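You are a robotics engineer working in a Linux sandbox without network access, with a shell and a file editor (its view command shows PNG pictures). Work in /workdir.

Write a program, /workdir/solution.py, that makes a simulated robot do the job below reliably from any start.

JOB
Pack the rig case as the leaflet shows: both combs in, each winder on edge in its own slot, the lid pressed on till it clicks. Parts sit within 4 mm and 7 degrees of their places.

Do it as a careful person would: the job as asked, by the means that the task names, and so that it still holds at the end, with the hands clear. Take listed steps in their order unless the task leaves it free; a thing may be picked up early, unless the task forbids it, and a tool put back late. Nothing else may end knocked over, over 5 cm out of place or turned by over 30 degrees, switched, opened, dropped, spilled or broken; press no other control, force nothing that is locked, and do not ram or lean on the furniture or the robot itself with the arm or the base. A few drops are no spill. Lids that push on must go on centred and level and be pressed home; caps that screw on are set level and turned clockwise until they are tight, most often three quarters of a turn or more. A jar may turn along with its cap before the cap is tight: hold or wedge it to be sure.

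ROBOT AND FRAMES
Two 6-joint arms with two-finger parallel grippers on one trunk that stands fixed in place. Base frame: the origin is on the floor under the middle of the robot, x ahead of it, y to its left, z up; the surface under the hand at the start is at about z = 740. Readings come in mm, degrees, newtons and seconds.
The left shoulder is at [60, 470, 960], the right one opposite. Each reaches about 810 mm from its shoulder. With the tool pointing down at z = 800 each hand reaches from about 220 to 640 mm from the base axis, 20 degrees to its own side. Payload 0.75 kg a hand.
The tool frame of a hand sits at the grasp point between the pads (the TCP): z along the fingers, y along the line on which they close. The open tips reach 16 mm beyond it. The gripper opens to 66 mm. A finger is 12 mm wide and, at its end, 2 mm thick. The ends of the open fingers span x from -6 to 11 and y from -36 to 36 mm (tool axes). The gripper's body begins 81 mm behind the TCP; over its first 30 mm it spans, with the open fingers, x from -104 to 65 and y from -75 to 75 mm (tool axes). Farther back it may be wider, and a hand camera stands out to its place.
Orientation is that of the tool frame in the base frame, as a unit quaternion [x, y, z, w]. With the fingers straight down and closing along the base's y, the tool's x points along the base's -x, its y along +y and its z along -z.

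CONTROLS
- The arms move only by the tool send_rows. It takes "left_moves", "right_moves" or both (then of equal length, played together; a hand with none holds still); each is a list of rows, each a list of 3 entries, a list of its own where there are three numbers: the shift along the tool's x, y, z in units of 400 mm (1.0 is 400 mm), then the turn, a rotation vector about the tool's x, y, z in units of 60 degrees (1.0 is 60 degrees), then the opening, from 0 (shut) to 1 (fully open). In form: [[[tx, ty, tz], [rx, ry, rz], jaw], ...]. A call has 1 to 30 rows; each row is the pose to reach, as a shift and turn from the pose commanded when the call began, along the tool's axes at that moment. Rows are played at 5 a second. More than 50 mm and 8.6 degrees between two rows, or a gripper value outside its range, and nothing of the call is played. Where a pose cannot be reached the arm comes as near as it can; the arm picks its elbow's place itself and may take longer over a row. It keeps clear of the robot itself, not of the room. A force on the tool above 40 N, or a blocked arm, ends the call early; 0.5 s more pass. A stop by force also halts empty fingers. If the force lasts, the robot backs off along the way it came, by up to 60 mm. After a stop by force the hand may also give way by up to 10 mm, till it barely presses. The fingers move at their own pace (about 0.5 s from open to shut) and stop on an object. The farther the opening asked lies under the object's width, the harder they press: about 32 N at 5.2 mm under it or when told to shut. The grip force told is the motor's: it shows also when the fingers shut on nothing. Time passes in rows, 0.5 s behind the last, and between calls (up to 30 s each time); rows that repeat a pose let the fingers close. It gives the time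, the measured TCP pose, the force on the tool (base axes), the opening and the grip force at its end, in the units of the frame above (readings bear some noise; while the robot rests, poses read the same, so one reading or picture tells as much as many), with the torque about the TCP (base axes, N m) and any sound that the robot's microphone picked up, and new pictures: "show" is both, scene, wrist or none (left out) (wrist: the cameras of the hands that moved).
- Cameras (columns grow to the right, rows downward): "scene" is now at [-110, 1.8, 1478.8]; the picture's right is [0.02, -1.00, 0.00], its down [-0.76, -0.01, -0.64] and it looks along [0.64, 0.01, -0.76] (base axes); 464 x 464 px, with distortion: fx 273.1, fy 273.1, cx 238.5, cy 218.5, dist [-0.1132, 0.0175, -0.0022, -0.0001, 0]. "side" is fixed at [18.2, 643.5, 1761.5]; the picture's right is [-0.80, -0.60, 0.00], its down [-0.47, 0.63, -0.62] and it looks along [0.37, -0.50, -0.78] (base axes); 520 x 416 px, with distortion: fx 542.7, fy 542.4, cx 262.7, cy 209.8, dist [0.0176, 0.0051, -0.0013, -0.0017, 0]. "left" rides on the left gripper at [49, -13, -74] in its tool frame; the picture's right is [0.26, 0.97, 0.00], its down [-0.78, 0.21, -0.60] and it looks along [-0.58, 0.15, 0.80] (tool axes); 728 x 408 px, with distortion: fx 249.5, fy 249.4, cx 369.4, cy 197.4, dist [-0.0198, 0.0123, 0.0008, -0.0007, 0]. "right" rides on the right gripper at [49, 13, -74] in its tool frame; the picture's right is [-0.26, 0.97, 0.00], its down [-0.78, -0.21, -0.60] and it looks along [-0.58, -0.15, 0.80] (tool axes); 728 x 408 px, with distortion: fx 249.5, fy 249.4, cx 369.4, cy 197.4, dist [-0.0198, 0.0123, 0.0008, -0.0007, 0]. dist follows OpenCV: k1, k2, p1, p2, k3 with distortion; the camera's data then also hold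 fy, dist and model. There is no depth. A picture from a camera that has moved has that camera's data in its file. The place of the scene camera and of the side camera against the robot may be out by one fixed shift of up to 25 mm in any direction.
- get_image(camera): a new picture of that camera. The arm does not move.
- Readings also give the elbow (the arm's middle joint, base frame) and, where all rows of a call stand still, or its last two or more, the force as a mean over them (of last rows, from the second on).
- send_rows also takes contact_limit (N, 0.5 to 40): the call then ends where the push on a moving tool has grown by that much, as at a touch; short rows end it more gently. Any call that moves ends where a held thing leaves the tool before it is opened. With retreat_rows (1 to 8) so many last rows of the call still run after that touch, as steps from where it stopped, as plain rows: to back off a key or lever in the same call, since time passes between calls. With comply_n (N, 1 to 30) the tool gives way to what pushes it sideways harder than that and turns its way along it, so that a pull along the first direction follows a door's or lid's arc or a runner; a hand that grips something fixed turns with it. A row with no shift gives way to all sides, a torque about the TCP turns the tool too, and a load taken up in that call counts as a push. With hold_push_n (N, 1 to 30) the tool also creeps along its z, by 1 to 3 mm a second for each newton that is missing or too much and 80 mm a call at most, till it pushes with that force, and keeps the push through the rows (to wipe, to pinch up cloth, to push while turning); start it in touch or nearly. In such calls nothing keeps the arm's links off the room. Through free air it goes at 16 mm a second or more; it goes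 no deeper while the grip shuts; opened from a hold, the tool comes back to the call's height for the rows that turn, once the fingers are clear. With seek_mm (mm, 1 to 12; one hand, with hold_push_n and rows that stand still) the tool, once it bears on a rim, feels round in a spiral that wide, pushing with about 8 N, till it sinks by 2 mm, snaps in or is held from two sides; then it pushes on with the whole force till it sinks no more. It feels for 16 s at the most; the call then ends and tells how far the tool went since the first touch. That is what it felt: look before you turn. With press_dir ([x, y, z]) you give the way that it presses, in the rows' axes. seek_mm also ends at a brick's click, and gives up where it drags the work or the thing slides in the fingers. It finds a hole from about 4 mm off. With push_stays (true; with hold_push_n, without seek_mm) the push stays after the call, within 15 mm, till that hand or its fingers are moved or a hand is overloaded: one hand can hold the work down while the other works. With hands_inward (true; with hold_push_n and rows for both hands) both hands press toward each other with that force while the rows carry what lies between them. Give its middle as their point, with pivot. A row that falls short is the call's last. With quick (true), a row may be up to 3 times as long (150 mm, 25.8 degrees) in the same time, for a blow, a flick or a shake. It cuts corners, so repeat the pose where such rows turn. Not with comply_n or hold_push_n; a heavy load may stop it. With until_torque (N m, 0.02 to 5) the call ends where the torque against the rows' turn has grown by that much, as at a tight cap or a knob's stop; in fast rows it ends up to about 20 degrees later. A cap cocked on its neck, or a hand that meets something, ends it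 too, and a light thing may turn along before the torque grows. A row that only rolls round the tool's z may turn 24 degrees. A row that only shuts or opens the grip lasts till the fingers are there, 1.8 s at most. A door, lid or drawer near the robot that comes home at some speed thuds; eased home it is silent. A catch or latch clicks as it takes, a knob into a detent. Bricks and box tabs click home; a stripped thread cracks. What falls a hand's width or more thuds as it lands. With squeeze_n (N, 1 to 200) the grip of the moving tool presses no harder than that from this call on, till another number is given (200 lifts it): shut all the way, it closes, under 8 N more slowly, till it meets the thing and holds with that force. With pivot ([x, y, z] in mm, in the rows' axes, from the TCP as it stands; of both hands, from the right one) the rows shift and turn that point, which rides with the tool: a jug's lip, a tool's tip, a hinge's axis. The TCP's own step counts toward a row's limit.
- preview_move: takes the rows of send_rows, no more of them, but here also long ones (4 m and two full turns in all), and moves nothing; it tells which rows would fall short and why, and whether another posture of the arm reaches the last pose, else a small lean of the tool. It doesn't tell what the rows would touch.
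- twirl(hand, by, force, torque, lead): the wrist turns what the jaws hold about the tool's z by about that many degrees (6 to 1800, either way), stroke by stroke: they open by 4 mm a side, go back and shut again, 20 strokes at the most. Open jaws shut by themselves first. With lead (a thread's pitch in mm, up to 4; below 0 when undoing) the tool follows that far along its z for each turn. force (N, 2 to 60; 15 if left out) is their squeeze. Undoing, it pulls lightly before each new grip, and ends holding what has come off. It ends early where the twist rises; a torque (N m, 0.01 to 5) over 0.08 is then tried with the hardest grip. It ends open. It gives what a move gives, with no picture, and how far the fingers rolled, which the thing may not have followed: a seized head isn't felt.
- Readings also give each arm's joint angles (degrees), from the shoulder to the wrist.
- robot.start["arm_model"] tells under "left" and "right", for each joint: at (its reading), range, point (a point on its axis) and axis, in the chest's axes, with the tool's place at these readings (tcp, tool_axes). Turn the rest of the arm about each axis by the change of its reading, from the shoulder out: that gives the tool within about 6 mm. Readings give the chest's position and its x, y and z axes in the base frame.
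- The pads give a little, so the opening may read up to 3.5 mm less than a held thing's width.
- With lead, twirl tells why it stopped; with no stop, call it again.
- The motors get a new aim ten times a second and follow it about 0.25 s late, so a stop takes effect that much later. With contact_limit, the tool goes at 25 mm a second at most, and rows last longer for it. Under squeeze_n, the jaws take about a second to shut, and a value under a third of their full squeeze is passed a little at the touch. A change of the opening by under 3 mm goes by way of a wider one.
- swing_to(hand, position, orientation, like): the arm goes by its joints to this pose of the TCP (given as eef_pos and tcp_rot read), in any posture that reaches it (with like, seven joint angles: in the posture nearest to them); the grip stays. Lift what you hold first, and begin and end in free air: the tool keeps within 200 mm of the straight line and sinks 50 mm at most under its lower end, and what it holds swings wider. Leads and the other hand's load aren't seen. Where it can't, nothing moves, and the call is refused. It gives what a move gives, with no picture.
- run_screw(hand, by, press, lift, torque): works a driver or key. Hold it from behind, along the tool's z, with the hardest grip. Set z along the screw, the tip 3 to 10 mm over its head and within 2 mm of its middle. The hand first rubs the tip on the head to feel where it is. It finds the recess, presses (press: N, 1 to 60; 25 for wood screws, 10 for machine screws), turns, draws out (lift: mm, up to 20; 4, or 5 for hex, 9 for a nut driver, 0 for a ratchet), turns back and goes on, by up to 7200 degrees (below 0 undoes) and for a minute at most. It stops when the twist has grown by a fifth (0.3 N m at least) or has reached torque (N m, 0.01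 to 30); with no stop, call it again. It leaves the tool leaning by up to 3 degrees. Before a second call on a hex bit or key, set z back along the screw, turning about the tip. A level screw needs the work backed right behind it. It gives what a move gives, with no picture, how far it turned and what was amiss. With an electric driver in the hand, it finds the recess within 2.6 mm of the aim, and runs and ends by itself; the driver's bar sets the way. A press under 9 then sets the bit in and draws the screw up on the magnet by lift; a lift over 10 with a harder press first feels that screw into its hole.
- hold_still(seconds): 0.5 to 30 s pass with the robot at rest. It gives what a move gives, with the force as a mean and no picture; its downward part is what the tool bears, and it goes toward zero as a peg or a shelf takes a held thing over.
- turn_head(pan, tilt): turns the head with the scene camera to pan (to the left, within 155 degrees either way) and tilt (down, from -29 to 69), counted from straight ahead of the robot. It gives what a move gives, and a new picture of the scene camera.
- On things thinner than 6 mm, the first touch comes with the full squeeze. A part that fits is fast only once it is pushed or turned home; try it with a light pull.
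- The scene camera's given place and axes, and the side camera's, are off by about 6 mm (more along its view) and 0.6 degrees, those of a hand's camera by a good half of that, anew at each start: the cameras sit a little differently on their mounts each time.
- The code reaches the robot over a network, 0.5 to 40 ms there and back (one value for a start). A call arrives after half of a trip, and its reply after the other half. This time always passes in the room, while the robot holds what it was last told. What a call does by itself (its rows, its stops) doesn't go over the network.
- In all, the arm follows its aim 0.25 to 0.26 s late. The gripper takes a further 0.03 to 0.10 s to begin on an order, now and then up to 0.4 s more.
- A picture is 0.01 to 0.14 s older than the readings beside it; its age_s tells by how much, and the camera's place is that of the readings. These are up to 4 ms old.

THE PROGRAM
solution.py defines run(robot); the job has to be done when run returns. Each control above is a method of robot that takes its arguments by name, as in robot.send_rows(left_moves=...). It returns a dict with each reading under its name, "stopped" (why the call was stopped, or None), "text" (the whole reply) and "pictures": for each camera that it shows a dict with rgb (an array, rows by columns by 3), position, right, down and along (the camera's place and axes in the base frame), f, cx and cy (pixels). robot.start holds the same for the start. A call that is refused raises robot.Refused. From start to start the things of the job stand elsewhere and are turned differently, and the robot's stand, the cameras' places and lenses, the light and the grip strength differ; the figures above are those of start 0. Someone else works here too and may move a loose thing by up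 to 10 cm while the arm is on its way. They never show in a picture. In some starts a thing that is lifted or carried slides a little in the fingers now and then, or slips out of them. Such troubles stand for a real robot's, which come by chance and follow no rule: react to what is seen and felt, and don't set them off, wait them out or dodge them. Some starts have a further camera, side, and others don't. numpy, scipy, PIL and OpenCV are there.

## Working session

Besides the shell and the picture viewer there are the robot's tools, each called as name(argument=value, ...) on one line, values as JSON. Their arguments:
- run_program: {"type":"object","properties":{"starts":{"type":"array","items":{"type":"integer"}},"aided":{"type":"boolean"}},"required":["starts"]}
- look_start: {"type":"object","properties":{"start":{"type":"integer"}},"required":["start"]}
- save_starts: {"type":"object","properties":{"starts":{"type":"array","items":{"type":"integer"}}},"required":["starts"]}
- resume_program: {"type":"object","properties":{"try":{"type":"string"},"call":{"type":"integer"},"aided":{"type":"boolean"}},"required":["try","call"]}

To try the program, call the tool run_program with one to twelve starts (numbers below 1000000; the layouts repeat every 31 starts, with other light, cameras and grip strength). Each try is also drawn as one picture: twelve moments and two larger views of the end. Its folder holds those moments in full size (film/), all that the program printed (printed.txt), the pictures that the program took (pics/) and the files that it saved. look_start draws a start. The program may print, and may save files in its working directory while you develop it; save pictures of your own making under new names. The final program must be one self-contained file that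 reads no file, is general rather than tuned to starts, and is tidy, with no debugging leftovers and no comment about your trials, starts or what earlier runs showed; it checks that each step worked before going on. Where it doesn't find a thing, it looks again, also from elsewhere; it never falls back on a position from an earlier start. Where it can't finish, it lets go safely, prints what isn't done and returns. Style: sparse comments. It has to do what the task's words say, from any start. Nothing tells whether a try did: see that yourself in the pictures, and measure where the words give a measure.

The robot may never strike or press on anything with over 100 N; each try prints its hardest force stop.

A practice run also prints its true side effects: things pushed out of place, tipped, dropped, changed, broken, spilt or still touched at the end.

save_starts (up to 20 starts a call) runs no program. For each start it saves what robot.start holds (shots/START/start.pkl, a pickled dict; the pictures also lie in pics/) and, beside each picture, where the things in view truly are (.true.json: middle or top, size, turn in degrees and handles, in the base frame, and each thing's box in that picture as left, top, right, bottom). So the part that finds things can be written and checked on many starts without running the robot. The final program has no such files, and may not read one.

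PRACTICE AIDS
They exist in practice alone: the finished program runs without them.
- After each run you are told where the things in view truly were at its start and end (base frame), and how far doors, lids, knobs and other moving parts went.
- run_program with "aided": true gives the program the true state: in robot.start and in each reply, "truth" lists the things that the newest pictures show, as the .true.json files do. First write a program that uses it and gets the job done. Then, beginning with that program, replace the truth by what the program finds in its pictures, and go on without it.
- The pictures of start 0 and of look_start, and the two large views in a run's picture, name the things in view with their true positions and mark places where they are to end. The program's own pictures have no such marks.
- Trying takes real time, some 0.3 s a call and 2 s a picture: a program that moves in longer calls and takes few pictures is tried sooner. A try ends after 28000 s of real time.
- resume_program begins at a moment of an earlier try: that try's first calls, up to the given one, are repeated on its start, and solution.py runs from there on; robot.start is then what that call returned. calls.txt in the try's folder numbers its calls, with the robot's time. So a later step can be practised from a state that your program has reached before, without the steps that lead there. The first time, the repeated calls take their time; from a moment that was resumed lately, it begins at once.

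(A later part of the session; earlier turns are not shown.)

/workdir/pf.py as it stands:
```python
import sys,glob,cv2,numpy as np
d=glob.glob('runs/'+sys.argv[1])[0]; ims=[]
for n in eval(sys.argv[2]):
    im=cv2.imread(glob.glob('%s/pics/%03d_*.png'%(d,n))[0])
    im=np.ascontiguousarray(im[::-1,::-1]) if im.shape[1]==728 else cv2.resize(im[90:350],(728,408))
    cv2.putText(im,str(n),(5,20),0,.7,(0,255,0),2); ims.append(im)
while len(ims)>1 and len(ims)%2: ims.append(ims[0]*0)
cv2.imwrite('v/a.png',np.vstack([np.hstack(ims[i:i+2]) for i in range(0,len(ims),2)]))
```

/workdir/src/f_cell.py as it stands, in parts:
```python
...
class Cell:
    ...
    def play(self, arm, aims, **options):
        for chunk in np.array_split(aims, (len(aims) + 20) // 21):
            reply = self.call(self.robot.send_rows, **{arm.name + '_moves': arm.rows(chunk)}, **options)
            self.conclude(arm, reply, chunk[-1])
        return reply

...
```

```bash
cd /workdir; cp src_041/e_arm.py src_041/h_plan.py src/; diff -r src src_041; python3 final.py && cp solution.py final_042.py && rm -rf src_042 && cp -r src src_042; diff final_040.py final_042.py
```

```text
diff -r src/f_cell.py src_041/f_cell.py
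188,191d187
<         def merit(fit):
<             """A rolled winder shows more edges within the same outline, which must not count in its favour."""
<             return fit.evidence / max(fit.shown * thing.winder, 60)
< 
194c190
<                        key=lambda rival: merit(rival) * (1.2 if rival is fit else 1))
---
>                        key=lambda rival: rival.evidence * (1.2 if rival is fit else 1))
unused ['_', '__init__', '__len__', 'run']
long [] lines 2013 False
707c707
<         self.packed, self.drags = False, 0
---
>         self.packed, self.drags, self.poor_grasps = False, 0, []
1166a1167,1170
>         def merit(fit):
>             """A rolled winder shows more edges within the same outline, which must not count in its favour."""
>             return fit.evidence / max(fit.shown * thing.winder, 60)
> 
1169c1173
<                        key=lambda rival: rival.evidence * (1.2 if rival is fit else 1))
---
>                        key=lambda rival: merit(rival) * (1.2 if rival is fit else 1))
1526a1531
>             costs[-1] += sum(np.allclose(tools[-1], poor) for poor in thing.poor_grasps) ** 2 / 2
1675a1681,1693
> def revise(cell, plan):
>     """The plan for the part as it has come to sit in the fingers: as it was, with another lean, or just aside."""
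>     arm, terrain, held, goals = plan.arm, cell.terrain(), inv(plan.arm.grip), [plan.goal]
>     if plan.purpose == 'home':
>         cost, best = goal_costs(arm, arm.load, plan.face, held[None], *homes(arm.load), terrain)
>         goals += list(best[cost < 20])
>     for goal in goals * int(apart(held, plan.held)[1] < 14):
>         if arm.strain(goal @ held) < 30 and terrain.crowding(goal @ held, arm.width + 6) < 18:
>             return plan._replace(goal=goal)
>     arm.load.poor_grasps.append(plan.held)
>     return plan._replace(purpose='aside', goal=plan_aside(cell, arm))
> 
> 
1846,1849c1864
<         arm, tool = plan.arm, plan.goal @ inv(plan.arm.grip)
<         cramped = arm.strain(tool) > 30 or cell.terrain().crowding(tool, arm.width + 6) > 18
<         if cramped or apart(inv(arm.grip), plan.held)[1] > 14:
<             plan = plan._replace(purpose='aside', goal=plan_aside(cell, arm))
---
>         arm, plan = plan.arm, revise(cell, plan)
1851c1866
<             cell.transit(arm, tool)
---
>             cell.transit(arm, plan.goal @ inv(arm.grip))
```

run_program(starts=[40302,31012,37218,37223,37224,37228,37206,37207,37213,37219,37230,43425])

```text
start 40302: the program ran to its end; ended at 795 s after 536 calls; force stops 0; side effects: none; picture: runs/042_start40302/film.png
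truly, at the start (base frame, mm): slotted comb middle [311.0, -110.0, 755.0], turned -178.0 degrees; long red winder middle [474.0, 157.0, 767.0], turned -90.0 degrees; long yellow winder middle [520.0, 157.0, 767.0], turned -90.0 degrees; long blue winder middle [344.0, 156.0, 767.0], turned 121.0 degrees; long orange winder middle [652.0, 57.0, 755.0], turned -90.0 degrees; long green winder middle [428.0, 157.0, 767.0], turned -90.0 degrees; slotted comb middle [630.0, -126.0, 760.0], turned 6.0 degrees; short blue winder middle [670.0, 196.0, 751.0], turned -116.0 degrees; short green winder middle [600.0, 35.0, 767.0], turned -90.0 degrees; short orange winder middle [375.0, -170.0, 767.0], turned 103.0 degrees; short red winder middle [375.0, 57.0, 767.0], turned 17.0 degrees; short yellow winder middle [508.0, 35.0, 767.0], turned -90.0 degrees; case lid middle [480.0, -444.0, 777.0], turned -21.0 degrees; case kit board middle [482.0, -155.0, 750.0], turned -90.0 degrees; rig case middle [507.0, -155.0, 764.0], turned -90.0 degrees; red boot sock middle [527.0, 331.0, 743.0], its own corners (two of the hem, then the upper outer ends) [[708.0, 287.0, 746.0], [533.0, 415.0, 741.0], [333.0, 316.0, 742.0], [370.0, 250.0, 746.0]], the middle of its top edge [555.0, 319.0, 742.0], 100% lying open
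truly, at the end (base frame, mm): slotted comb middle [508.0, -110.0, 764.0], turned -90.0 degrees; long red winder middle [456.0, -110.0, 774.0], turned -90.0 degrees; long yellow winder middle [481.0, -111.0, 774.0], turned -91.0 degrees; long blue winder middle [508.0, -109.0, 774.0], turned -92.0 degrees; long orange winder middle [533.0, -109.0, 774.0], turned -90.0 degrees; long green winder middle [559.0, -109.0, 774.0], turned -90.0 degrees; slotted comb middle [506.0, -224.0, 764.0], turned -90.0 degrees; short blue winder middle [454.0, -224.0, 774.0], turned 90.0 degrees; short green winder middle [480.0, -224.0, 774.0], turned -90.0 degrees; short orange winder middle [506.0, -223.0, 774.0], turned 90.0 degrees; short red winder middle [532.0, -225.0, 774.0], turned -90.0 degrees; short yellow winder middle [558.0, -224.0, 774.0], turned -90.0 degrees; case lid middle [507.0, -155.0, 796.0], turned 90.0 degrees; red boot sock middle [527.0, 394.0, 745.0], its own corners (two of the hem, then the upper outer ends) [[708.0, 350.0, 748.0], [534.0, 478.0, 743.0], [334.0, 378.0, 743.0], [370.0, 315.0, 752.0]], the middle of its top edge [555.0, 383.0, 746.0], 100% lying open; red boot sock middle [527.0, 331.0, 743.0], its own corners (two of the hem, then the upper outer ends) [[708.0, 287.0, 746.0], [533.0, 415.0, 741.0], [333.0, 316.0, 742.0], [370.0, 250.0, 746.0]], the middle of its top edge [555.0, 319.0, 742.0], 100% lying open
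The case is packed and its lid has clicked.

start 31012: the program ran to its end; ended at 718 s after 476 calls; force stops 0; side effects: none; picture: runs/042_start31012/film.png
truly, at the start (base frame, mm): slotted comb middle [247.0, -225.0, 755.0], turned 179.0 degrees; long red winder middle [424.0, 207.0, 767.0], turned -90.0 degrees; long yellow winder middle [470.0, 207.0, 767.0], turned -90.0 degrees; long blue winder middle [297.0, 220.0, 767.0], turned 75.0 degrees; long orange winder middle [516.0, 207.0, 767.0], turned -90.0 degrees; long green winder middle [260.0, -21.0, 755.0], turned -89.0 degrees; slotted comb middle [314.0, -171.0, 760.0], turned 0.0 degrees; short blue winder middle [578.0, 243.0, 767.0], turned 34.0 degrees; short green winder middle [576.0, 17.0, 767.0], turned 66.0 degrees; short orange winder middle [412.0, 85.0, 767.0], turned -90.0 degrees; short red winder middle [366.0, 85.0, 767.0], turned -90.0 degrees; short yellow winder middle [458.0, 85.0, 767.0], turned -90.0 degrees; case lid middle [410.0, -438.0, 777.0], turned 21.0 degrees; case kit board middle [432.0, -105.0, 750.0], turned -90.0 degrees; rig case middle [457.0, -105.0, 764.0], turned -90.0 degrees; red boot sock middle [477.0, 381.0, 743.0], its own corners (two of the hem, then the upper outer ends) [[658.0, 337.0, 746.0], [483.0, 465.0, 741.0], [283.0, 366.0, 742.0], [320.0, 300.0, 746.0]], the middle of its top edge [505.0, 369.0, 742.0], 100% lying open
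truly, at the end (base frame, mm): slotted comb middle [458.0, -174.0, 764.0], turned 90.0 degrees; long red winder middle [405.0, -58.0, 774.0], turned -89.0 degrees; long yellow winder middle [431.0, -59.0, 774.0], turned -90.0 degrees; long blue winder middle [457.0, -59.0, 774.0], turned -90.0 degrees; long orange winder middle [483.0, -59.0, 774.0], turned -89.0 degrees; long green winder middle [509.0, -60.0, 774.0], turned -90.0 degrees; slotted comb middle [457.0, -59.0, 764.0], turned -90.0 degrees; short blue winder middle [406.0, -175.0, 774.0], turned -90.0 degrees; short green winder middle [432.0, -173.0, 774.0], turned 90.0 degrees; short orange winder middle [458.0, -173.0, 774.0], turned -90.0 degrees; short red winder middle [484.0, -174.0, 774.0], turned -90.0 degrees; short yellow winder middle [510.0, -173.0, 774.0], turned -90.0 degrees; case lid middle [458.0, -105.0, 796.0], turned -90.0 degrees; red boot sock middle [477.0, 444.0, 745.0], its own corners (two of the hem, then the upper outer ends) [[658.0, 400.0, 748.0], [484.0, 528.0, 743.0], [284.0, 428.0, 743.0], [320.0, 365.0, 752.0]], the middle of its top edge [505.0, 433.0, 746.0], 100% lying open; red boot sock middle [477.0, 381.0, 743.0], its own corners (two of the hem, then the upper outer ends) [[658.0, 337.0, 746.0], [483.0, 465.0, 741.0], [283.0, 366.0, 742.0], [320.0, 300.0, 746.0]], the middle of its top edge [505.0, 369.0, 742.0], 100% lying open
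The case is packed and its lid has clicked.

start 37218: the program ran to its end; ended at 652 s after 450 calls; force stops 0; side effects: none; picture: runs/042_start37218/film.png
truly, at the start (base frame, mm): slotted comb middle [364.0, 151.0, 760.0], turned 0.0 degrees; long red winder middle [474.0, 357.0, 767.0], turned -90.0 degrees; long yellow winder middle [520.0, 357.0, 767.0], turned -90.0 degrees; long blue winder middle [382.0, 357.0, 767.0], turned -90.0 degrees; long orange winder middle [566.0, 357.0, 767.0], turned -90.0 degrees; long green winder middle [338.0, 309.0, 767.0], turned -96.0 degrees; slotted comb middle [305.0, -55.0, 755.0], turned -5.0 degrees; short blue winder middle [616.0, 368.0, 767.0], turned 62.0 degrees; short green winder middle [600.0, 235.0, 767.0], turned -90.0 degrees; short orange winder middle [492.0, 204.0, 767.0], turned 179.0 degrees; short red winder middle [308.0, 146.0, 755.0], turned -91.0 degrees; short yellow winder middle [332.0, 41.0, 767.0], turned 1.0 degrees; case lid middle [492.0, -291.0, 777.0], turned 96.0 degrees; case kit board middle [482.0, 45.0, 750.0], turned -90.0 degrees; rig case middle [507.0, 45.0, 764.0], turned -90.0 degrees; red boot sock middle [527.0, 531.0, 743.0], its own corners (two of the hem, then the upper outer ends) [[708.0, 487.0, 746.0], [533.0, 615.0, 741.0], [333.0, 516.0, 742.0], [370.0, 450.0, 746.0]], the middle of its top edge [555.0, 519.0, 742.0], 100% lying open
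truly, at the end (base frame, mm): slotted comb middle [507.0, 90.0, 764.0], turned -90.0 degrees; long red winder middle [455.0, 90.0, 774.0], turned -90.0 degrees; long yellow winder middle [481.0, 91.0, 774.0], turned -90.0 degrees; long blue winder middle [507.0, 89.0, 774.0], turned -90.0 degrees; long orange winder middle [533.0, 89.0, 774.0], turned -90.0 degrees; long green winder middle [559.0, 90.0, 774.0], turned -90.0 degrees; slotted comb middle [508.0, -24.0, 764.0], turned 90.0 degrees; short blue winder middle [456.0, -24.0, 774.0], turned -90.0 degrees; short green winder middle [482.0, -24.0, 774.0], turned -90.0 degrees; short orange winder middle [508.0, -23.0, 774.0], turned 90.0 degrees; short red winder middle [534.0, -25.0, 774.0], turned -90.0 degrees; short yellow winder middle [560.0, -24.0, 774.0], turned 90.0 degrees; case lid middle [508.0, 45.0, 795.0], turned -90.0 degrees; red boot sock middle [527.0, 531.0, 743.0], its own corners (two of the hem, then the upper outer ends) [[708.0, 487.0, 746.0], [533.0, 615.0, 741.0], [333.0, 516.0, 742.0], [370.0, 450.0, 746.0]], the middle of its top edge [555.0, 519.0, 742.0], 100% lying open; red boot sock middle [527.0, 594.0, 745.0], its own corners (two of the hem, then the upper outer ends) [[708.0, 550.0, 748.0], [534.0, 678.0, 743.0], [334.0, 578.0, 743.0], [370.0, 515.0, 752.0]], the middle of its top edge [555.0, 583.0, 746.0], 100% lying open
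The case is packed and its lid has clicked.

start 37223: the program ran to its end; ended at 889 s after 542 calls; force stops 0; side effects: none; picture: runs/042_start37223/film.png
truly, at the start (base frame, mm): slotted comb middle [368.0, 73.0, 760.0], turned 4.0 degrees; long red winder middle [474.0, 307.0, 767.0], turned -90.0 degrees; long yellow winder middle [307.0, 83.0, 745.0], turned -90.0 degrees; long blue winder middle [382.0, 307.0, 767.0], turned -90.0 degrees; long orange winder middle [299.0, 284.0, 755.0], turned -85.0 degrees; long green winder middle [428.0, 307.0, 767.0], turned -90.0 degrees; slotted comb middle [349.0, -87.0, 760.0], turned 147.0 degrees; short blue winder middle [628.0, 311.0, 767.0], turned 4.0 degrees; short green winder middle [600.0, 185.0, 767.0], turned -90.0 degrees; short orange winder middle [462.0, 185.0, 767.0], turned -90.0 degrees; short red winder middle [639.0, 215.0, 767.0], turned 91.0 degrees; short yellow winder middle [579.0, 369.0, 767.0], turned 30.0 degrees; case lid middle [446.0, -352.0, 777.0], turned 42.0 degrees; case kit board middle [482.0, -5.0, 750.0], turned -90.0 degrees; rig case middle [507.0, -5.0, 764.0], turned -90.0 degrees
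truly, at the end (base frame, mm): slotted comb middle [508.0, 41.0, 764.0], turned 90.0 degrees; long red winder middle [456.0, 41.0, 774.0], turned -90.0 degrees; long yellow winder middle [482.0, 43.0, 774.0], turned -90.0 degrees; long blue winder middle [508.0, 40.0, 774.0], turned -89.0 degrees; long orange winder middle [534.0, 40.0, 774.0], turned 90.0 degrees; long green winder middle [560.0, 39.0, 774.0], turned -90.0 degrees; slotted comb middle [508.0, -74.0, 764.0], turned -90.0 degrees; short blue winder middle [456.0, -74.0, 774.0], turned -90.0 degrees; short green winder middle [482.0, -76.0, 774.0], turned -90.0 degrees; short orange winder middle [508.0, -73.0, 774.0], turned -90.0 degrees; short red winder middle [534.0, -73.0, 774.0], turned 90.0 degrees; short yellow winder middle [560.0, -74.0, 774.0], turned -90.0 degrees; case lid middle [507.0, -4.0, 796.0], turned -90.0 degrees; red boot sock middle [527.0, 481.0, 743.0], its own corners (two of the hem, then the upper outer ends) [[708.0, 438.0, 746.0], [533.0, 565.0, 741.0], [332.0, 466.0, 742.0], [370.0, 400.0, 746.0]], the middle of its top edge [555.0, 470.0, 742.0], 100% lying open; red boot sock middle [527.0, 544.0, 745.0], its own corners (two of the hem, then the upper outer ends) [[707.0, 501.0, 748.0], [533.0, 628.0, 743.0], [334.0, 528.0, 743.0], [370.0, 465.0, 752.0]], the middle of its top edge [555.0, 534.0, 746.0], 100% lying open
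comb: not where it was
The case is packed and its lid has clicked.

start 37224: the program ran to its end; ended at 911 s after 588 calls; force stops 1, the hardest at 40 N; side effects: none; picture: runs/042_start37224/film.png
truly, at the start (base frame, mm): slotted comb middle [356.0, 100.0, 760.0], turned -175.0 degrees; long red winder middle [474.0, 257.0, 767.0], turned -90.0 degrees; long yellow winder middle [520.0, 257.0, 767.0], turned -90.0 degrees; long blue winder middle [293.0, 248.0, 745.0], turned 103.0 degrees; long orange winder middle [566.0, 257.0, 767.0], turned -90.0 degrees; long green winder middle [432.0, 192.0, 767.0], turned 95.0 degrees; slotted comb middle [364.0, -93.0, 760.0], turned 160.0 degrees; short blue winder middle [669.0, 248.0, 745.0], turned 75.0 degrees; short green winder middle [655.0, 42.0, 755.0], turned 91.0 degrees; short orange winder middle [462.0, 135.0, 767.0], turned -90.0 degrees; short red winder middle [293.0, 78.0, 755.0], turned 92.0 degrees; short yellow winder middle [367.0, 303.0, 767.0], turned 68.0 degrees; case lid middle [530.0, -297.0, 777.0], turned -172.0 degrees; case kit board middle [482.0, -55.0, 750.0], turned -90.0 degrees; rig case middle [507.0, -55.0, 764.0], turned -90.0 degrees; red boot sock middle [527.0, 431.0, 743.0], its own corners (two of the hem, then the upper outer ends) [[708.0, 387.0, 746.0], [533.0, 515.0, 741.0], [333.0, 416.0, 742.0], [370.0, 350.0, 746.0]], the middle of its top edge [555.0, 419.0, 742.0], 100% lying open
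truly, at the end (base frame, mm): slotted comb middle [507.0, -9.0, 764.0], turned -90.0 degrees; long red winder middle [455.0, -9.0, 774.0], turned -90.0 degrees; long yellow winder middle [481.0, -11.0, 774.0], turned 90.0 degrees; long blue winder middle [507.0, -8.0, 774.0], turned 90.0 degrees; long orange winder middle [533.0, -9.0, 774.0], turned -90.0 degrees; long green winder middle [559.0, -9.0, 774.0], turned 90.0 degrees; slotted comb middle [507.0, -123.0, 764.0], turned -90.0 degrees; short blue winder middle [455.0, -124.0, 774.0], turned 90.0 degrees; short green winder middle [481.0, -122.0, 774.0], turned 90.0 degrees; short orange winder middle [507.0, -122.0, 774.0], turned -90.0 degrees; short red winder middle [533.0, -122.0, 774.0], turned 90.0 degrees; short yellow winder middle [559.0, -123.0, 774.0], turned -90.0 degrees; case lid middle [508.0, -54.0, 795.0], turned -90.0 degrees; red boot sock middle [527.0, 494.0, 745.0], its own corners (two of the hem, then the upper outer ends) [[708.0, 450.0, 748.0], [534.0, 578.0, 743.0], [334.0, 478.0, 743.0], [370.0, 415.0, 752.0]], the middle of its top edge [555.0, 483.0, 746.0], 100% lying open; red boot sock middle [527.0, 431.0, 743.0], its own corners (two of the hem, then the upper outer ends) [[708.0, 387.0, 746.0], [533.0, 515.0, 741.0], [333.0, 416.0, 742.0], [370.0, 350.0, 746.0]], the middle of its top edge [555.0, 419.0, 742.0], 100% lying open
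comb: stopped in row 7 (left hand): the force on the tool passed its limit at 40 N (the readings are from after the stop); the commanded pose is now the measured one
comb: not where it was
The case is packed and its lid has clicked.

start 37228: the program ran to its end; ended at 806 s after 529 calls; force stops 0; side effects: none; picture: runs/042_start37228/film.png
truly, at the start (base frame, mm): slotted comb middle [364.0, 101.0, 760.0], turned 0.0 degrees; long red winder middle [474.0, 307.0, 767.0], turned -90.0 degrees; long yellow winder middle [520.0, 307.0, 767.0], turned -90.0 degrees; long blue winder middle [382.0, 307.0, 767.0], turned -90.0 degrees; long orange winder middle [666.0, 238.0, 745.0], turned 94.0 degrees; long green winder middle [428.0, 307.0, 767.0], turned -90.0 degrees; slotted comb middle [344.0, -88.0, 760.0], turned -145.0 degrees; short blue winder middle [587.0, 365.0, 767.0], turned 25.0 degrees; short green winder middle [618.0, 96.0, 767.0], turned -98.0 degrees; short orange winder middle [297.0, 200.0, 745.0], turned -92.0 degrees; short red winder middle [416.0, 185.0, 767.0], turned -90.0 degrees; short yellow winder middle [508.0, 185.0, 767.0], turned -90.0 degrees; case lid middle [520.0, -329.0, 777.0], turned -174.0 degrees; case kit board middle [482.0, -5.0, 750.0], turned -90.0 degrees; rig case middle [507.0, -5.0, 764.0], turned -90.0 degrees
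truly, at the end (base frame, mm): slotted comb middle [508.0, 41.0, 764.0], turned -90.0 degrees; long red winder middle [456.0, 41.0, 774.0], turned -90.0 degrees; long yellow winder middle [482.0, 39.0, 774.0], turned 91.0 degrees; long blue winder middle [508.0, 41.0, 774.0], turned -89.0 degrees; long orange winder middle [534.0, 42.0, 774.0], turned -89.0 degrees; long green winder middle [561.0, 40.0, 774.0], turned -90.0 degrees; slotted comb middle [508.0, -73.0, 764.0], turned 90.0 degrees; short blue winder middle [456.0, -75.0, 774.0], turned -90.0 degrees; short green winder middle [482.0, -75.0, 774.0], turned -90.0 degrees; short orange winder middle [508.0, -73.0, 774.0], turned 90.0 degrees; short red winder middle [534.0, -72.0, 774.0], turned -90.0 degrees; short yellow winder middle [560.0, -72.0, 774.0], turned 90.0 degrees; case lid middle [508.0, -4.0, 795.0], turned 90.0 degrees; red boot sock middle [527.0, 481.0, 743.0], its own corners (two of the hem, then the upper outer ends) [[708.0, 437.0, 746.0], [533.0, 565.0, 741.0], [333.0, 466.0, 742.0], [370.0, 400.0, 746.0]], the middle of its top edge [555.0, 469.0, 742.0], 100% lying open; red boot sock middle [527.0, 544.0, 745.0], its own corners (two of the hem, then the upper outer ends) [[708.0, 500.0, 748.0], [534.0, 628.0, 743.0], [334.0, 528.0, 743.0], [370.0, 465.0, 752.0]], the middle of its top edge [555.0, 533.0, 746.0], 100% lying open
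The case is packed and its lid has clicked.

start 37206: the program ran to its end; ended at 830 s after 557 calls; force stops 0; side effects: none; picture: runs/042_start37206/film.png
truly, at the start (base frame, mm): slotted comb middle [364.0, 39.0, 760.0], turned -149.0 degrees; long red winder middle [474.0, 207.0, 767.0], turned -90.0 degrees; long yellow winder middle [520.0, 207.0, 767.0], turned -90.0 degrees; long blue winder middle [382.0, 207.0, 767.0], turned -90.0 degrees; long orange winder middle [566.0, 207.0, 767.0], turned -90.0 degrees; long green winder middle [428.0, 207.0, 767.0], turned -90.0 degrees; slotted comb middle [352.0, -181.0, 760.0], turned 28.0 degrees; short blue winder middle [662.0, 148.0, 745.0], turned 97.0 degrees; short green winder middle [577.0, 72.0, 767.0], turned -96.0 degrees; short orange winder middle [462.0, 85.0, 767.0], turned -90.0 degrees; short red winder middle [344.0, 215.0, 767.0], turned -86.0 degrees; short yellow winder middle [679.0, 226.0, 751.0], turned -135.0 degrees; case lid middle [452.0, -395.0, 777.0], turned 0.0 degrees; case kit board middle [482.0, -105.0, 750.0], turned -90.0 degrees; rig case middle [507.0, -105.0, 764.0], turned -90.0 degrees; red boot sock middle [527.0, 381.0, 743.0], its own corners (two of the hem, then the upper outer ends) [[708.0, 337.0, 746.0], [533.0, 465.0, 741.0], [333.0, 366.0, 742.0], [370.0, 300.0, 746.0]], the middle of its top edge [555.0, 369.0, 742.0], 100% lying open
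truly, at the end (base frame, mm): slotted comb middle [508.0, -59.0, 764.0], turned 90.0 degrees; long red winder middle [456.0, -58.0, 774.0], turned -90.0 degrees; long yellow winder middle [481.0, -60.0, 774.0], turned -90.0 degrees; long blue winder middle [508.0, -59.0, 774.0], turned -91.0 degrees; long orange winder middle [533.0, -59.0, 774.0], turned -89.0 degrees; long green winder middle [559.0, -58.0, 774.0], turned 91.0 degrees; slotted comb middle [507.0, -174.0, 764.0], turned 90.0 degrees; short blue winder middle [454.0, -174.0, 774.0], turned -90.0 degrees; short green winder middle [480.0, -174.0, 774.0], turned -90.0 degrees; short orange winder middle [507.0, -175.0, 774.0], turned -90.0 degrees; short red winder middle [532.0, -173.0, 774.0], turned -90.0 degrees; short yellow winder middle [559.0, -174.0, 774.0], turned 91.0 degrees; case lid middle [507.0, -105.0, 796.0], turned -90.0 degrees; red boot sock middle [527.0, 444.0, 745.0], its own corners (two of the hem, then the upper outer ends) [[708.0, 400.0, 748.0], [534.0, 528.0, 743.0], [334.0, 428.0, 743.0], [370.0, 365.0, 752.0]], the middle of its top edge [555.0, 433.0, 746.0], 100% lying open; red boot sock middle [527.0, 381.0, 743.0], its own corners (two of the hem, then the upper outer ends) [[708.0, 337.0, 746.0], [533.0, 465.0, 741.0], [333.0, 366.0, 742.0], [370.0, 300.0, 746.0]], the middle of its top edge [555.0, 369.0, 742.0], 100% lying open
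The case is packed and its lid has clicked.

start 37207: the program ran to its end; ended at 656 s after 443 calls; force stops 0; side effects: none; picture: runs/042_start37207/film.png
truly, at the start (base frame, mm): slotted comb middle [442.0, -105.0, 760.0], turned -91.0 degrees; long red winder middle [474.0, 357.0, 767.0], turned -90.0 degrees; long yellow winder middle [520.0, 357.0, 767.0], turned -90.0 degrees; long blue winder middle [382.0, 357.0, 767.0], turned -90.0 degrees; long orange winder middle [641.0, 344.0, 767.0], turned 22.0 degrees; long green winder middle [428.0, 357.0, 767.0], turned -90.0 degrees; slotted comb middle [346.0, -2.0, 760.0], turned 34.0 degrees; short blue winder middle [621.0, 127.0, 767.0], turned 61.0 degrees; short green winder middle [636.0, 233.0, 767.0], turned 57.0 degrees; short orange winder middle [462.0, 235.0, 767.0], turned -90.0 degrees; short red winder middle [335.0, 313.0, 767.0], turned 60.0 degrees; short yellow winder middle [508.0, 235.0, 767.0], turned -90.0 degrees; case lid middle [492.0, -249.0, 777.0], turned -177.0 degrees; case kit board middle [482.0, 45.0, 750.0], turned -90.0 degrees; rig case middle [507.0, 45.0, 764.0], turned -90.0 degrees
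truly, at the end (base frame, mm): slotted comb middle [507.0, -25.0, 764.0], turned -90.0 degrees; long red winder middle [455.0, 89.0, 774.0], turned -91.0 degrees; long yellow winder middle [481.0, 88.0, 774.0], turned -90.0 degrees; long blue winder middle [506.0, 89.0, 774.0], turned -89.0 degrees; long orange winder middle [532.0, 89.0, 774.0], turned -90.0 degrees; long green winder middle [558.0, 89.0, 774.0], turned -89.0 degrees; slotted comb middle [507.0, 89.0, 764.0], turned -90.0 degrees; short blue winder middle [455.0, -25.0, 774.0], turned 90.0 degrees; short green winder middle [480.0, -24.0, 774.0], turned -90.0 degrees; short orange winder middle [507.0, -24.0, 774.0], turned -91.0 degrees; short red winder middle [533.0, -25.0, 774.0], turned 90.0 degrees; short yellow winder middle [559.0, -25.0, 774.0], turned -90.0 degrees; case lid middle [507.0, 45.0, 796.0], turned -90.0 degrees; red boot sock middle [527.0, 531.0, 743.0], its own corners (two of the hem, then the upper outer ends) [[708.0, 487.0, 746.0], [533.0, 615.0, 741.0], [333.0, 516.0, 742.0], [370.0, 450.0, 746.0]], the middle of its top edge [555.0, 519.0, 742.0], 100% lying open; red boot sock middle [527.0, 594.0, 745.0], its own corners (two of the hem, then the upper outer ends) [[708.0, 550.0, 748.0], [534.0, 678.0, 743.0], [334.0, 578.0, 743.0], [370.0, 515.0, 752.0]], the middle of its top edge [555.0, 583.0, 746.0], 100% lying open
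The case is packed and its lid has clicked.

start 37213: the program ran to its end; ended at 658 s after 433 calls; force stops 0; side effects: none; picture: runs/042_start37213/film.png
truly, at the start (base frame, mm): slotted comb middle [338.0, 166.0, 760.0], turned -160.0 degrees; long red winder middle [474.0, 357.0, 767.0], turned -90.0 degrees; long yellow winder middle [520.0, 357.0, 767.0], turned -90.0 degrees; long blue winder middle [345.0, 339.0, 767.0], turned -34.0 degrees; long orange winder middle [566.0, 357.0, 767.0], turned -90.0 degrees; long green winder middle [428.0, 357.0, 767.0], turned -90.0 degrees; slotted comb middle [364.0, -21.0, 760.0], turned 0.0 degrees; short blue winder middle [554.0, 235.0, 767.0], turned -90.0 degrees; short green winder middle [397.0, 146.0, 767.0], turned 91.0 degrees; short orange winder middle [624.0, 176.0, 767.0], turned 73.0 degrees; short red winder middle [609.0, 330.0, 767.0], turned -119.0 degrees; short yellow winder middle [638.0, 400.0, 767.0], turned -178.0 degrees; case lid middle [509.0, -259.0, 777.0], turned 151.0 degrees; case kit board middle [482.0, 45.0, 750.0], turned -90.0 degrees; rig case middle [507.0, 45.0, 764.0], turned -90.0 degrees; red boot sock middle [527.0, 531.0, 743.0], its own corners (two of the hem, then the upper outer ends) [[708.0, 487.0, 746.0], [533.0, 615.0, 741.0], [333.0, 516.0, 742.0], [370.0, 450.0, 746.0]], the middle of its top edge [555.0, 519.0, 742.0], 100% lying open
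truly, at the end (base frame, mm): slotted comb middle [508.0, 90.0, 764.0], turned 90.0 degrees; long red winder middle [456.0, 90.0, 774.0], turned 90.0 degrees; long yellow winder middle [482.0, 90.0, 774.0], turned -90.0 degrees; long blue winder middle [507.0, 90.0, 774.0], turned 90.0 degrees; long orange winder middle [534.0, 89.0, 774.0], turned -90.0 degrees; long green winder middle [560.0, 91.0, 774.0], turned -90.0 degrees; slotted comb middle [507.0, -24.0, 764.0], turned -90.0 degrees; short blue winder middle [455.0, -25.0, 774.0], turned -90.0 degrees; short green winder middle [481.0, -26.0, 774.0], turned 90.0 degrees; short orange winder middle [507.0, -25.0, 774.0], turned 90.0 degrees; short red winder middle [533.0, -26.0, 774.0], turned 89.0 degrees; short yellow winder middle [559.0, -24.0, 774.0], turned -90.0 degrees; case lid middle [508.0, 45.0, 795.0], turned -90.0 degrees; red boot sock middle [527.0, 531.0, 743.0], its own corners (two of the hem, then the upper outer ends) [[708.0, 487.0, 746.0], [533.0, 615.0, 741.0], [333.0, 516.0, 742.0], [370.0, 450.0, 746.0]], the middle of its top edge [555.0, 519.0, 742.0], 100% lying open; red boot sock middle [527.0, 594.0, 745.0], its own corners (two of the hem, then the upper outer ends) [[708.0, 550.0, 748.0], [534.0, 678.0, 743.0], [334.0, 578.0, 743.0], [370.0, 515.0, 752.0]], the middle of its top edge [555.0, 583.0, 746.0], 100% lying open
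The case is packed and its lid has clicked.

start 37219: the program ran to its end; ended at 716 s after 491 calls; force stops 0; side effects: none; picture: runs/042_start37219/film.png
truly, at the start (base frame, mm): slotted comb middle [364.0, -49.0, 760.0], turned 0.0 degrees; long red winder middle [474.0, 157.0, 767.0], turned -90.0 degrees; long yellow winder middle [520.0, 157.0, 767.0], turned -90.0 degrees; long blue winder middle [382.0, 157.0, 767.0], turned -90.0 degrees; long orange winder middle [589.0, 169.0, 767.0], turned -93.0 degrees; long green winder middle [428.0, 157.0, 767.0], turned -90.0 degrees; slotted comb middle [364.0, -221.0, 760.0], turned 0.0 degrees; short blue winder middle [554.0, 35.0, 767.0], turned -90.0 degrees; short green winder middle [634.0, 169.0, 767.0], turned -140.0 degrees; short orange winder middle [308.0, 61.0, 755.0], turned -80.0 degrees; short red winder middle [416.0, 35.0, 767.0], turned -90.0 degrees; short yellow winder middle [487.0, 34.0, 767.0], turned 90.0 degrees; case lid middle [499.0, -488.0, 777.0], turned 130.0 degrees; rig case middle [507.0, -155.0, 764.0], turned -90.0 degrees; case kit board middle [482.0, -155.0, 750.0], turned -90.0 degrees
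truly, at the end (base frame, mm): slotted comb middle [508.0, -109.0, 764.0], turned -90.0 degrees; long red winder middle [456.0, -110.0, 774.0], turned -90.0 degrees; long yellow winder middle [482.0, -108.0, 774.0], turned -91.0 degrees; long blue winder middle [508.0, -108.0, 774.0], turned -90.0 degrees; long orange winder middle [534.0, -108.0, 774.0], turned -90.0 degrees; long green winder middle [560.0, -109.0, 774.0], turned -90.0 degrees; slotted comb middle [507.0, -223.0, 764.0], turned 90.0 degrees; short blue winder middle [455.0, -223.0, 774.0], turned 90.0 degrees; short green winder middle [481.0, -224.0, 774.0], turned -90.0 degrees; short orange winder middle [507.0, -222.0, 774.0], turned -90.0 degrees; short red winder middle [533.0, -223.0, 774.0], turned -90.0 degrees; short yellow winder middle [559.0, -223.0, 774.0], turned 90.0 degrees; case lid middle [508.0, -154.0, 796.0], turned -90.0 degrees; red boot sock middle [527.0, 394.0, 745.0], its own corners (two of the hem, then the upper outer ends) [[708.0, 350.0, 748.0], [534.0, 478.0, 743.0], [334.0, 378.0, 743.0], [370.0, 315.0, 752.0]], the middle of its top edge [555.0, 383.0, 746.0], 100% lying open; red boot sock middle [527.0, 331.0, 743.0], its own corners (two of the hem, then the upper outer ends) [[708.0, 287.0, 746.0], [533.0, 415.0, 741.0], [333.0, 316.0, 742.0], [370.0, 250.0, 746.0]], the middle of its top edge [555.0, 319.0, 742.0], 100% lying open
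The case is packed and its lid has clicked.

start 37230: the program ran to its end; ended at 811 s after 541 calls; force stops 0; side effects: none; picture: runs/042_start37230/film.png
truly, at the start (base frame, mm): slotted comb middle [414.0, 101.0, 760.0], turned 0.0 degrees; long red winder middle [524.0, 307.0, 767.0], turned -90.0 degrees; long yellow winder middle [613.0, 249.0, 767.0], turned 178.0 degrees; long blue winder middle [357.0, 352.0, 755.0], turned 92.0 degrees; long orange winder middle [699.0, 306.0, 766.0], turned -26.0 degrees; long green winder middle [478.0, 307.0, 767.0], turned -90.0 degrees; slotted comb middle [404.0, -89.0, 760.0], turned 26.0 degrees; short blue winder middle [417.0, 232.0, 767.0], turned -32.0 degrees; short green winder middle [681.0, 85.0, 767.0], turned 82.0 degrees; short orange winder middle [512.0, 185.0, 767.0], turned -90.0 degrees; short red winder middle [629.0, 173.0, 767.0], turned 91.0 degrees; short yellow winder middle [705.0, 217.0, 755.0], turned 87.0 degrees; case lid middle [491.0, -330.0, 777.0], turned -107.0 degrees; case kit board middle [532.0, -5.0, 750.0], turned -90.0 degrees; rig case middle [557.0, -5.0, 764.0], turned -90.0 degrees
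truly, at the end (base frame, mm): slotted comb middle [558.0, 40.0, 764.0], turned 90.0 degrees; long red winder middle [506.0, 40.0, 774.0], turned 90.0 degrees; long yellow winder middle [532.0, 40.0, 774.0], turned 90.0 degrees; long blue winder middle [558.0, 40.0, 774.0], turned 90.0 degrees; long orange winder middle [584.0, 39.0, 774.0], turned -90.0 degrees; long green winder middle [610.0, 39.0, 774.0], turned -90.0 degrees; slotted comb middle [557.0, -74.0, 764.0], turned -90.0 degrees; short blue winder middle [505.0, -75.0, 774.0], turned 90.0 degrees; short green winder middle [531.0, -74.0, 774.0], turned 90.0 degrees; short orange winder middle [557.0, -74.0, 774.0], turned -89.0 degrees; short red winder middle [583.0, -74.0, 774.0], turned 89.0 degrees; short yellow winder middle [609.0, -74.0, 774.0], turned 89.0 degrees; case lid middle [558.0, -5.0, 795.0], turned -90.0 degrees; red boot sock middle [577.0, 481.0, 743.0], its own corners (two of the hem, then the upper outer ends) [[758.0, 437.0, 746.0], [583.0, 565.0, 741.0], [383.0, 466.0, 742.0], [420.0, 400.0, 746.0]], the middle of its top edge [605.0, 469.0, 742.0], 100% lying open; red boot sock middle [577.0, 544.0, 745.0], its own corners (two of the hem, then the upper outer ends) [[758.0, 500.0, 748.0], [584.0, 628.0, 743.0], [384.0, 528.0, 743.0], [420.0, 465.0, 752.0]], the middle of its top edge [605.0, 533.0, 746.0], 100% lying open
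The case is packed and its lid has clicked.

start 43425: the program ran to its end; ended at 781 s after 551 calls; force stops 0; side effects: none; picture: runs/042_start43425/film.png
truly, at the start (base frame, mm): slotted comb middle [414.0, 101.0, 760.0], turned 0.0 degrees; long red winder middle [524.0, 307.0, 767.0], turned -90.0 degrees; long yellow winder middle [570.0, 307.0, 767.0], turned -90.0 degrees; long blue winder middle [347.0, 318.0, 755.0], turned -89.0 degrees; long orange winder middle [616.0, 307.0, 767.0], turned -90.0 degrees; long green winder middle [406.0, 291.0, 767.0], turned 103.0 degrees; slotted comb middle [355.0, -23.0, 755.0], turned -175.0 degrees; short blue winder middle [679.0, 104.0, 767.0], turned -111.0 degrees; short green winder middle [678.0, 303.0, 767.0], turned -74.0 degrees; short orange winder middle [512.0, 185.0, 767.0], turned -90.0 degrees; short red winder middle [466.0, 185.0, 767.0], turned -90.0 degrees; short yellow winder middle [558.0, 185.0, 767.0], turned -90.0 degrees; case lid middle [508.0, -284.0, 777.0], turned 50.0 degrees; red boot sock middle [577.0, 481.0, 743.0], its own corners (two of the hem, then the upper outer ends) [[758.0, 437.0, 746.0], [583.0, 565.0, 741.0], [383.0, 466.0, 742.0], [420.0, 400.0, 746.0]], the middle of its top edge [605.0, 469.0, 742.0], 100% lying open; red boot sock middle [577.0, 544.0, 745.0], its own corners (two of the hem, then the upper outer ends) [[758.0, 500.0, 748.0], [584.0, 628.0, 743.0], [384.0, 528.0, 743.0], [420.0, 465.0, 752.0]], the middle of its top edge [605.0, 533.0, 746.0], 100% lying open; case kit board middle [532.0, -5.0, 750.0], turned -90.0 degrees
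truly, at the end (base frame, mm): slotted comb middle [557.0, 40.0, 764.0], turned 90.0 degrees; long red winder middle [506.0, 41.0, 774.0], turned -90.0 degrees; long yellow winder middle [532.0, 40.0, 774.0], turned 90.0 degrees; long blue winder middle [558.0, 39.0, 774.0], turned -90.0 degrees; long orange winder middle [583.0, 39.0, 774.0], turned -90.0 degrees; long green winder middle [610.0, 39.0, 774.0], turned 90.0 degrees; slotted comb middle [557.0, -74.0, 764.0], turned -90.0 degrees; short blue winder middle [505.0, -74.0, 774.0], turned -90.0 degrees; short green winder middle [531.0, -73.0, 774.0], turned -90.0 degrees; short orange winder middle [557.0, -75.0, 774.0], turned -90.0 degrees; short red winder middle [583.0, -75.0, 774.0], turned -90.0 degrees; short yellow winder middle [609.0, -76.0, 774.0], turned -90.0 degrees; case lid middle [558.0, -5.0, 795.0], turned 90.0 degrees; red boot sock middle [577.0, 481.0, 743.0], its own corners (two of the hem, then the upper outer ends) [[758.0, 437.0, 746.0], [583.0, 565.0, 741.0], [383.0, 466.0, 742.0], [420.0, 400.0, 746.0]], the middle of its top edge [605.0, 469.0, 742.0], 100% lying open; red boot sock middle [577.0, 544.0, 745.0], its own corners (two of the hem, then the upper outer ends) [[758.0, 500.0, 748.0], [584.0, 628.0, 743.0], [384.0, 528.0, 743.0], [420.0, 465.0, 752.0]], the middle of its top edge [605.0, 533.0, 746.0], 100% lying open
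The case is packed and its lid has clicked.
```

```bash
cd /workdir; sed -n '28,100p' runs/042_start37224/calls.txt | tr '\n' ';' | sed 's/send_rows//g'; echo; ls runs/042_start37224/pics/*.png | sed 's/.*\///' | sed -n '14,44p' | tr '\n' ' '
```

```text
28 59.0 s ;29 69.1 s ;30 72.2 s ;31 72.9 s ;32 77.6 s ;33 78.3 s ;34 82.6 s ;35 87.2 s ;36 87.9 s ;37 93.3 s ;38 96.7 s ;39 100.0 s ;40 100.8 s ;41 102.5 s ;42 103.2 s ;43 105.1 s ;44 106.5 s ;45 107.8 s ;46 108.5 s ;47 111.2 s ;48 113.0 s ;49 114.8 s ;50 115.9 s swing_to;51 119.5 s ;52 123.0 s ;53 123.8 s ;54 125.7 s ;55 128.9 s ;56 129.9 s turn_head;57 135.0 s ;58 135.8 s ;59 140.5 s ;60 141.2 s ;61 143.2 s ;62 144.3 s ;63 145.4 s ;64 146.2 s ;65 147.2 s ;66 148.1 s ;67 149.6 s ;68 151.3 s ;69 152.0 s ;70 155.8 s ;71 159.3 s ;72 162.8 s ;73 163.6 s ;74 165.0 s ;75 165.8 s ;76 166.9 s ;77 167.9 s ;78 168.8 s ;79 169.8 s ;80 170.7 s ;81 171.4 s ;82 172.3 s ;83 173.3 s ;84 174.2 s ;85 175.2 s ;86 176.1 s ;87 176.8 s ;88 177.7 s ;89 178.7 s ;90 179.6 s ;91 180.5 s ;92 181.4 s ;93 183.2 s ;94 184.1 s ;95 188.7 s ;96 192.5 s ;97 196.1 s ;98 196.8 s ;99 198.7 s ;100 199.8 s ;
028_right.png 030_right.png 033_right.png 036_right.png 040_left.png 043_left.png 047_right.png 054_left.png 056_left.png 061_left.png 070_left.png 074_scene.png 076_left.png 079_left.png 083_left.png 089_left.png 094_left.png 096_left.png 117_left.png 122_right.png 127_right.png 132_right.png 135_right.png 137_right.png 152_right.png 157_left.png 161_left.png 167_left.png 169_left.png 171_left.png 188_left.png 
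```

View /workdir/runs/042_start37224/film.png

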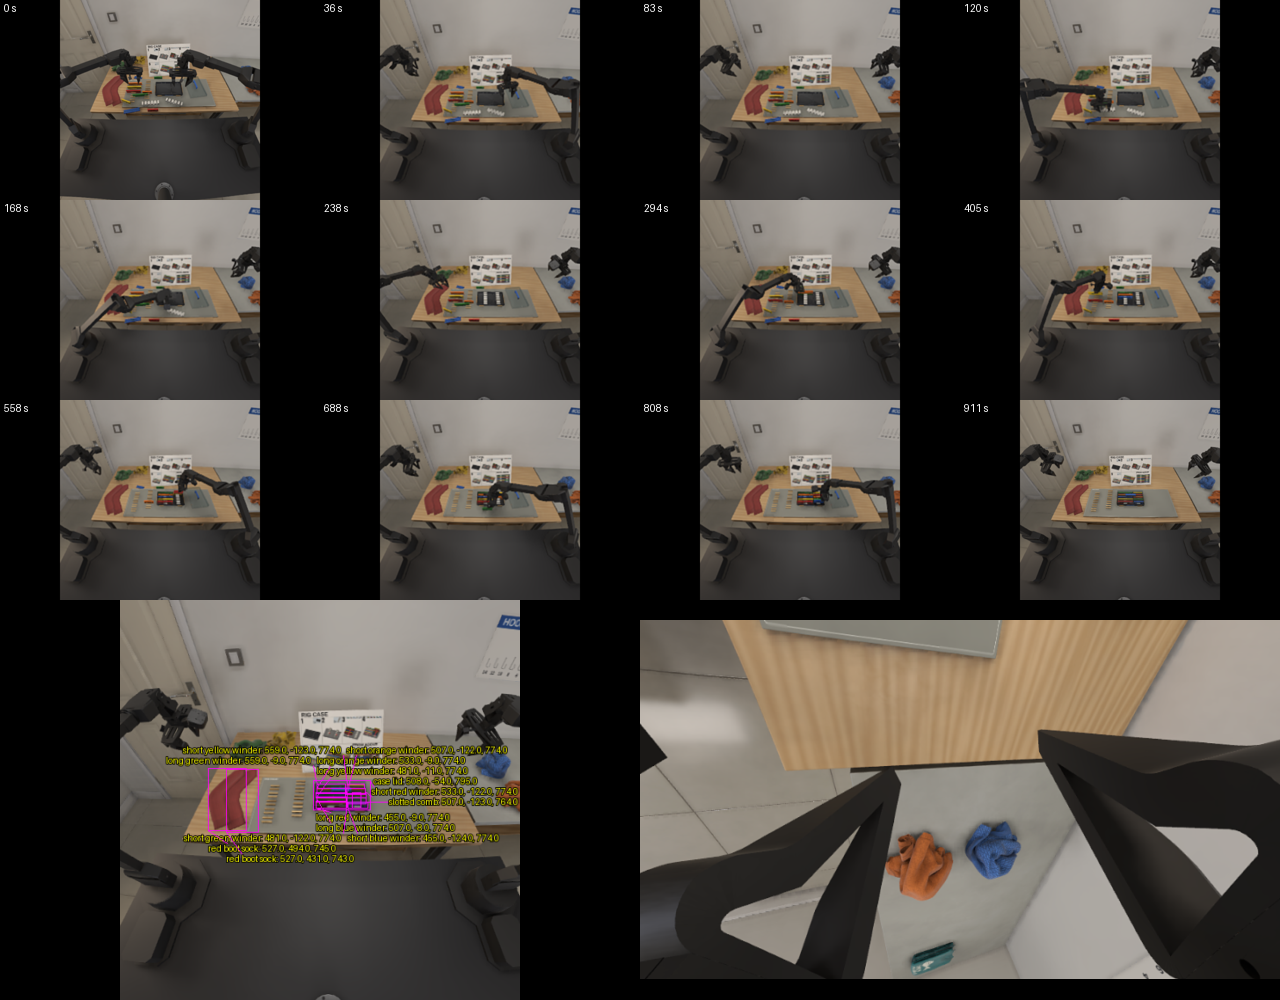

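```bash
cd /workdir; python3 pf.py 042_start37224 [54,56,61,70,76,79]
```

```text
(no output)
```

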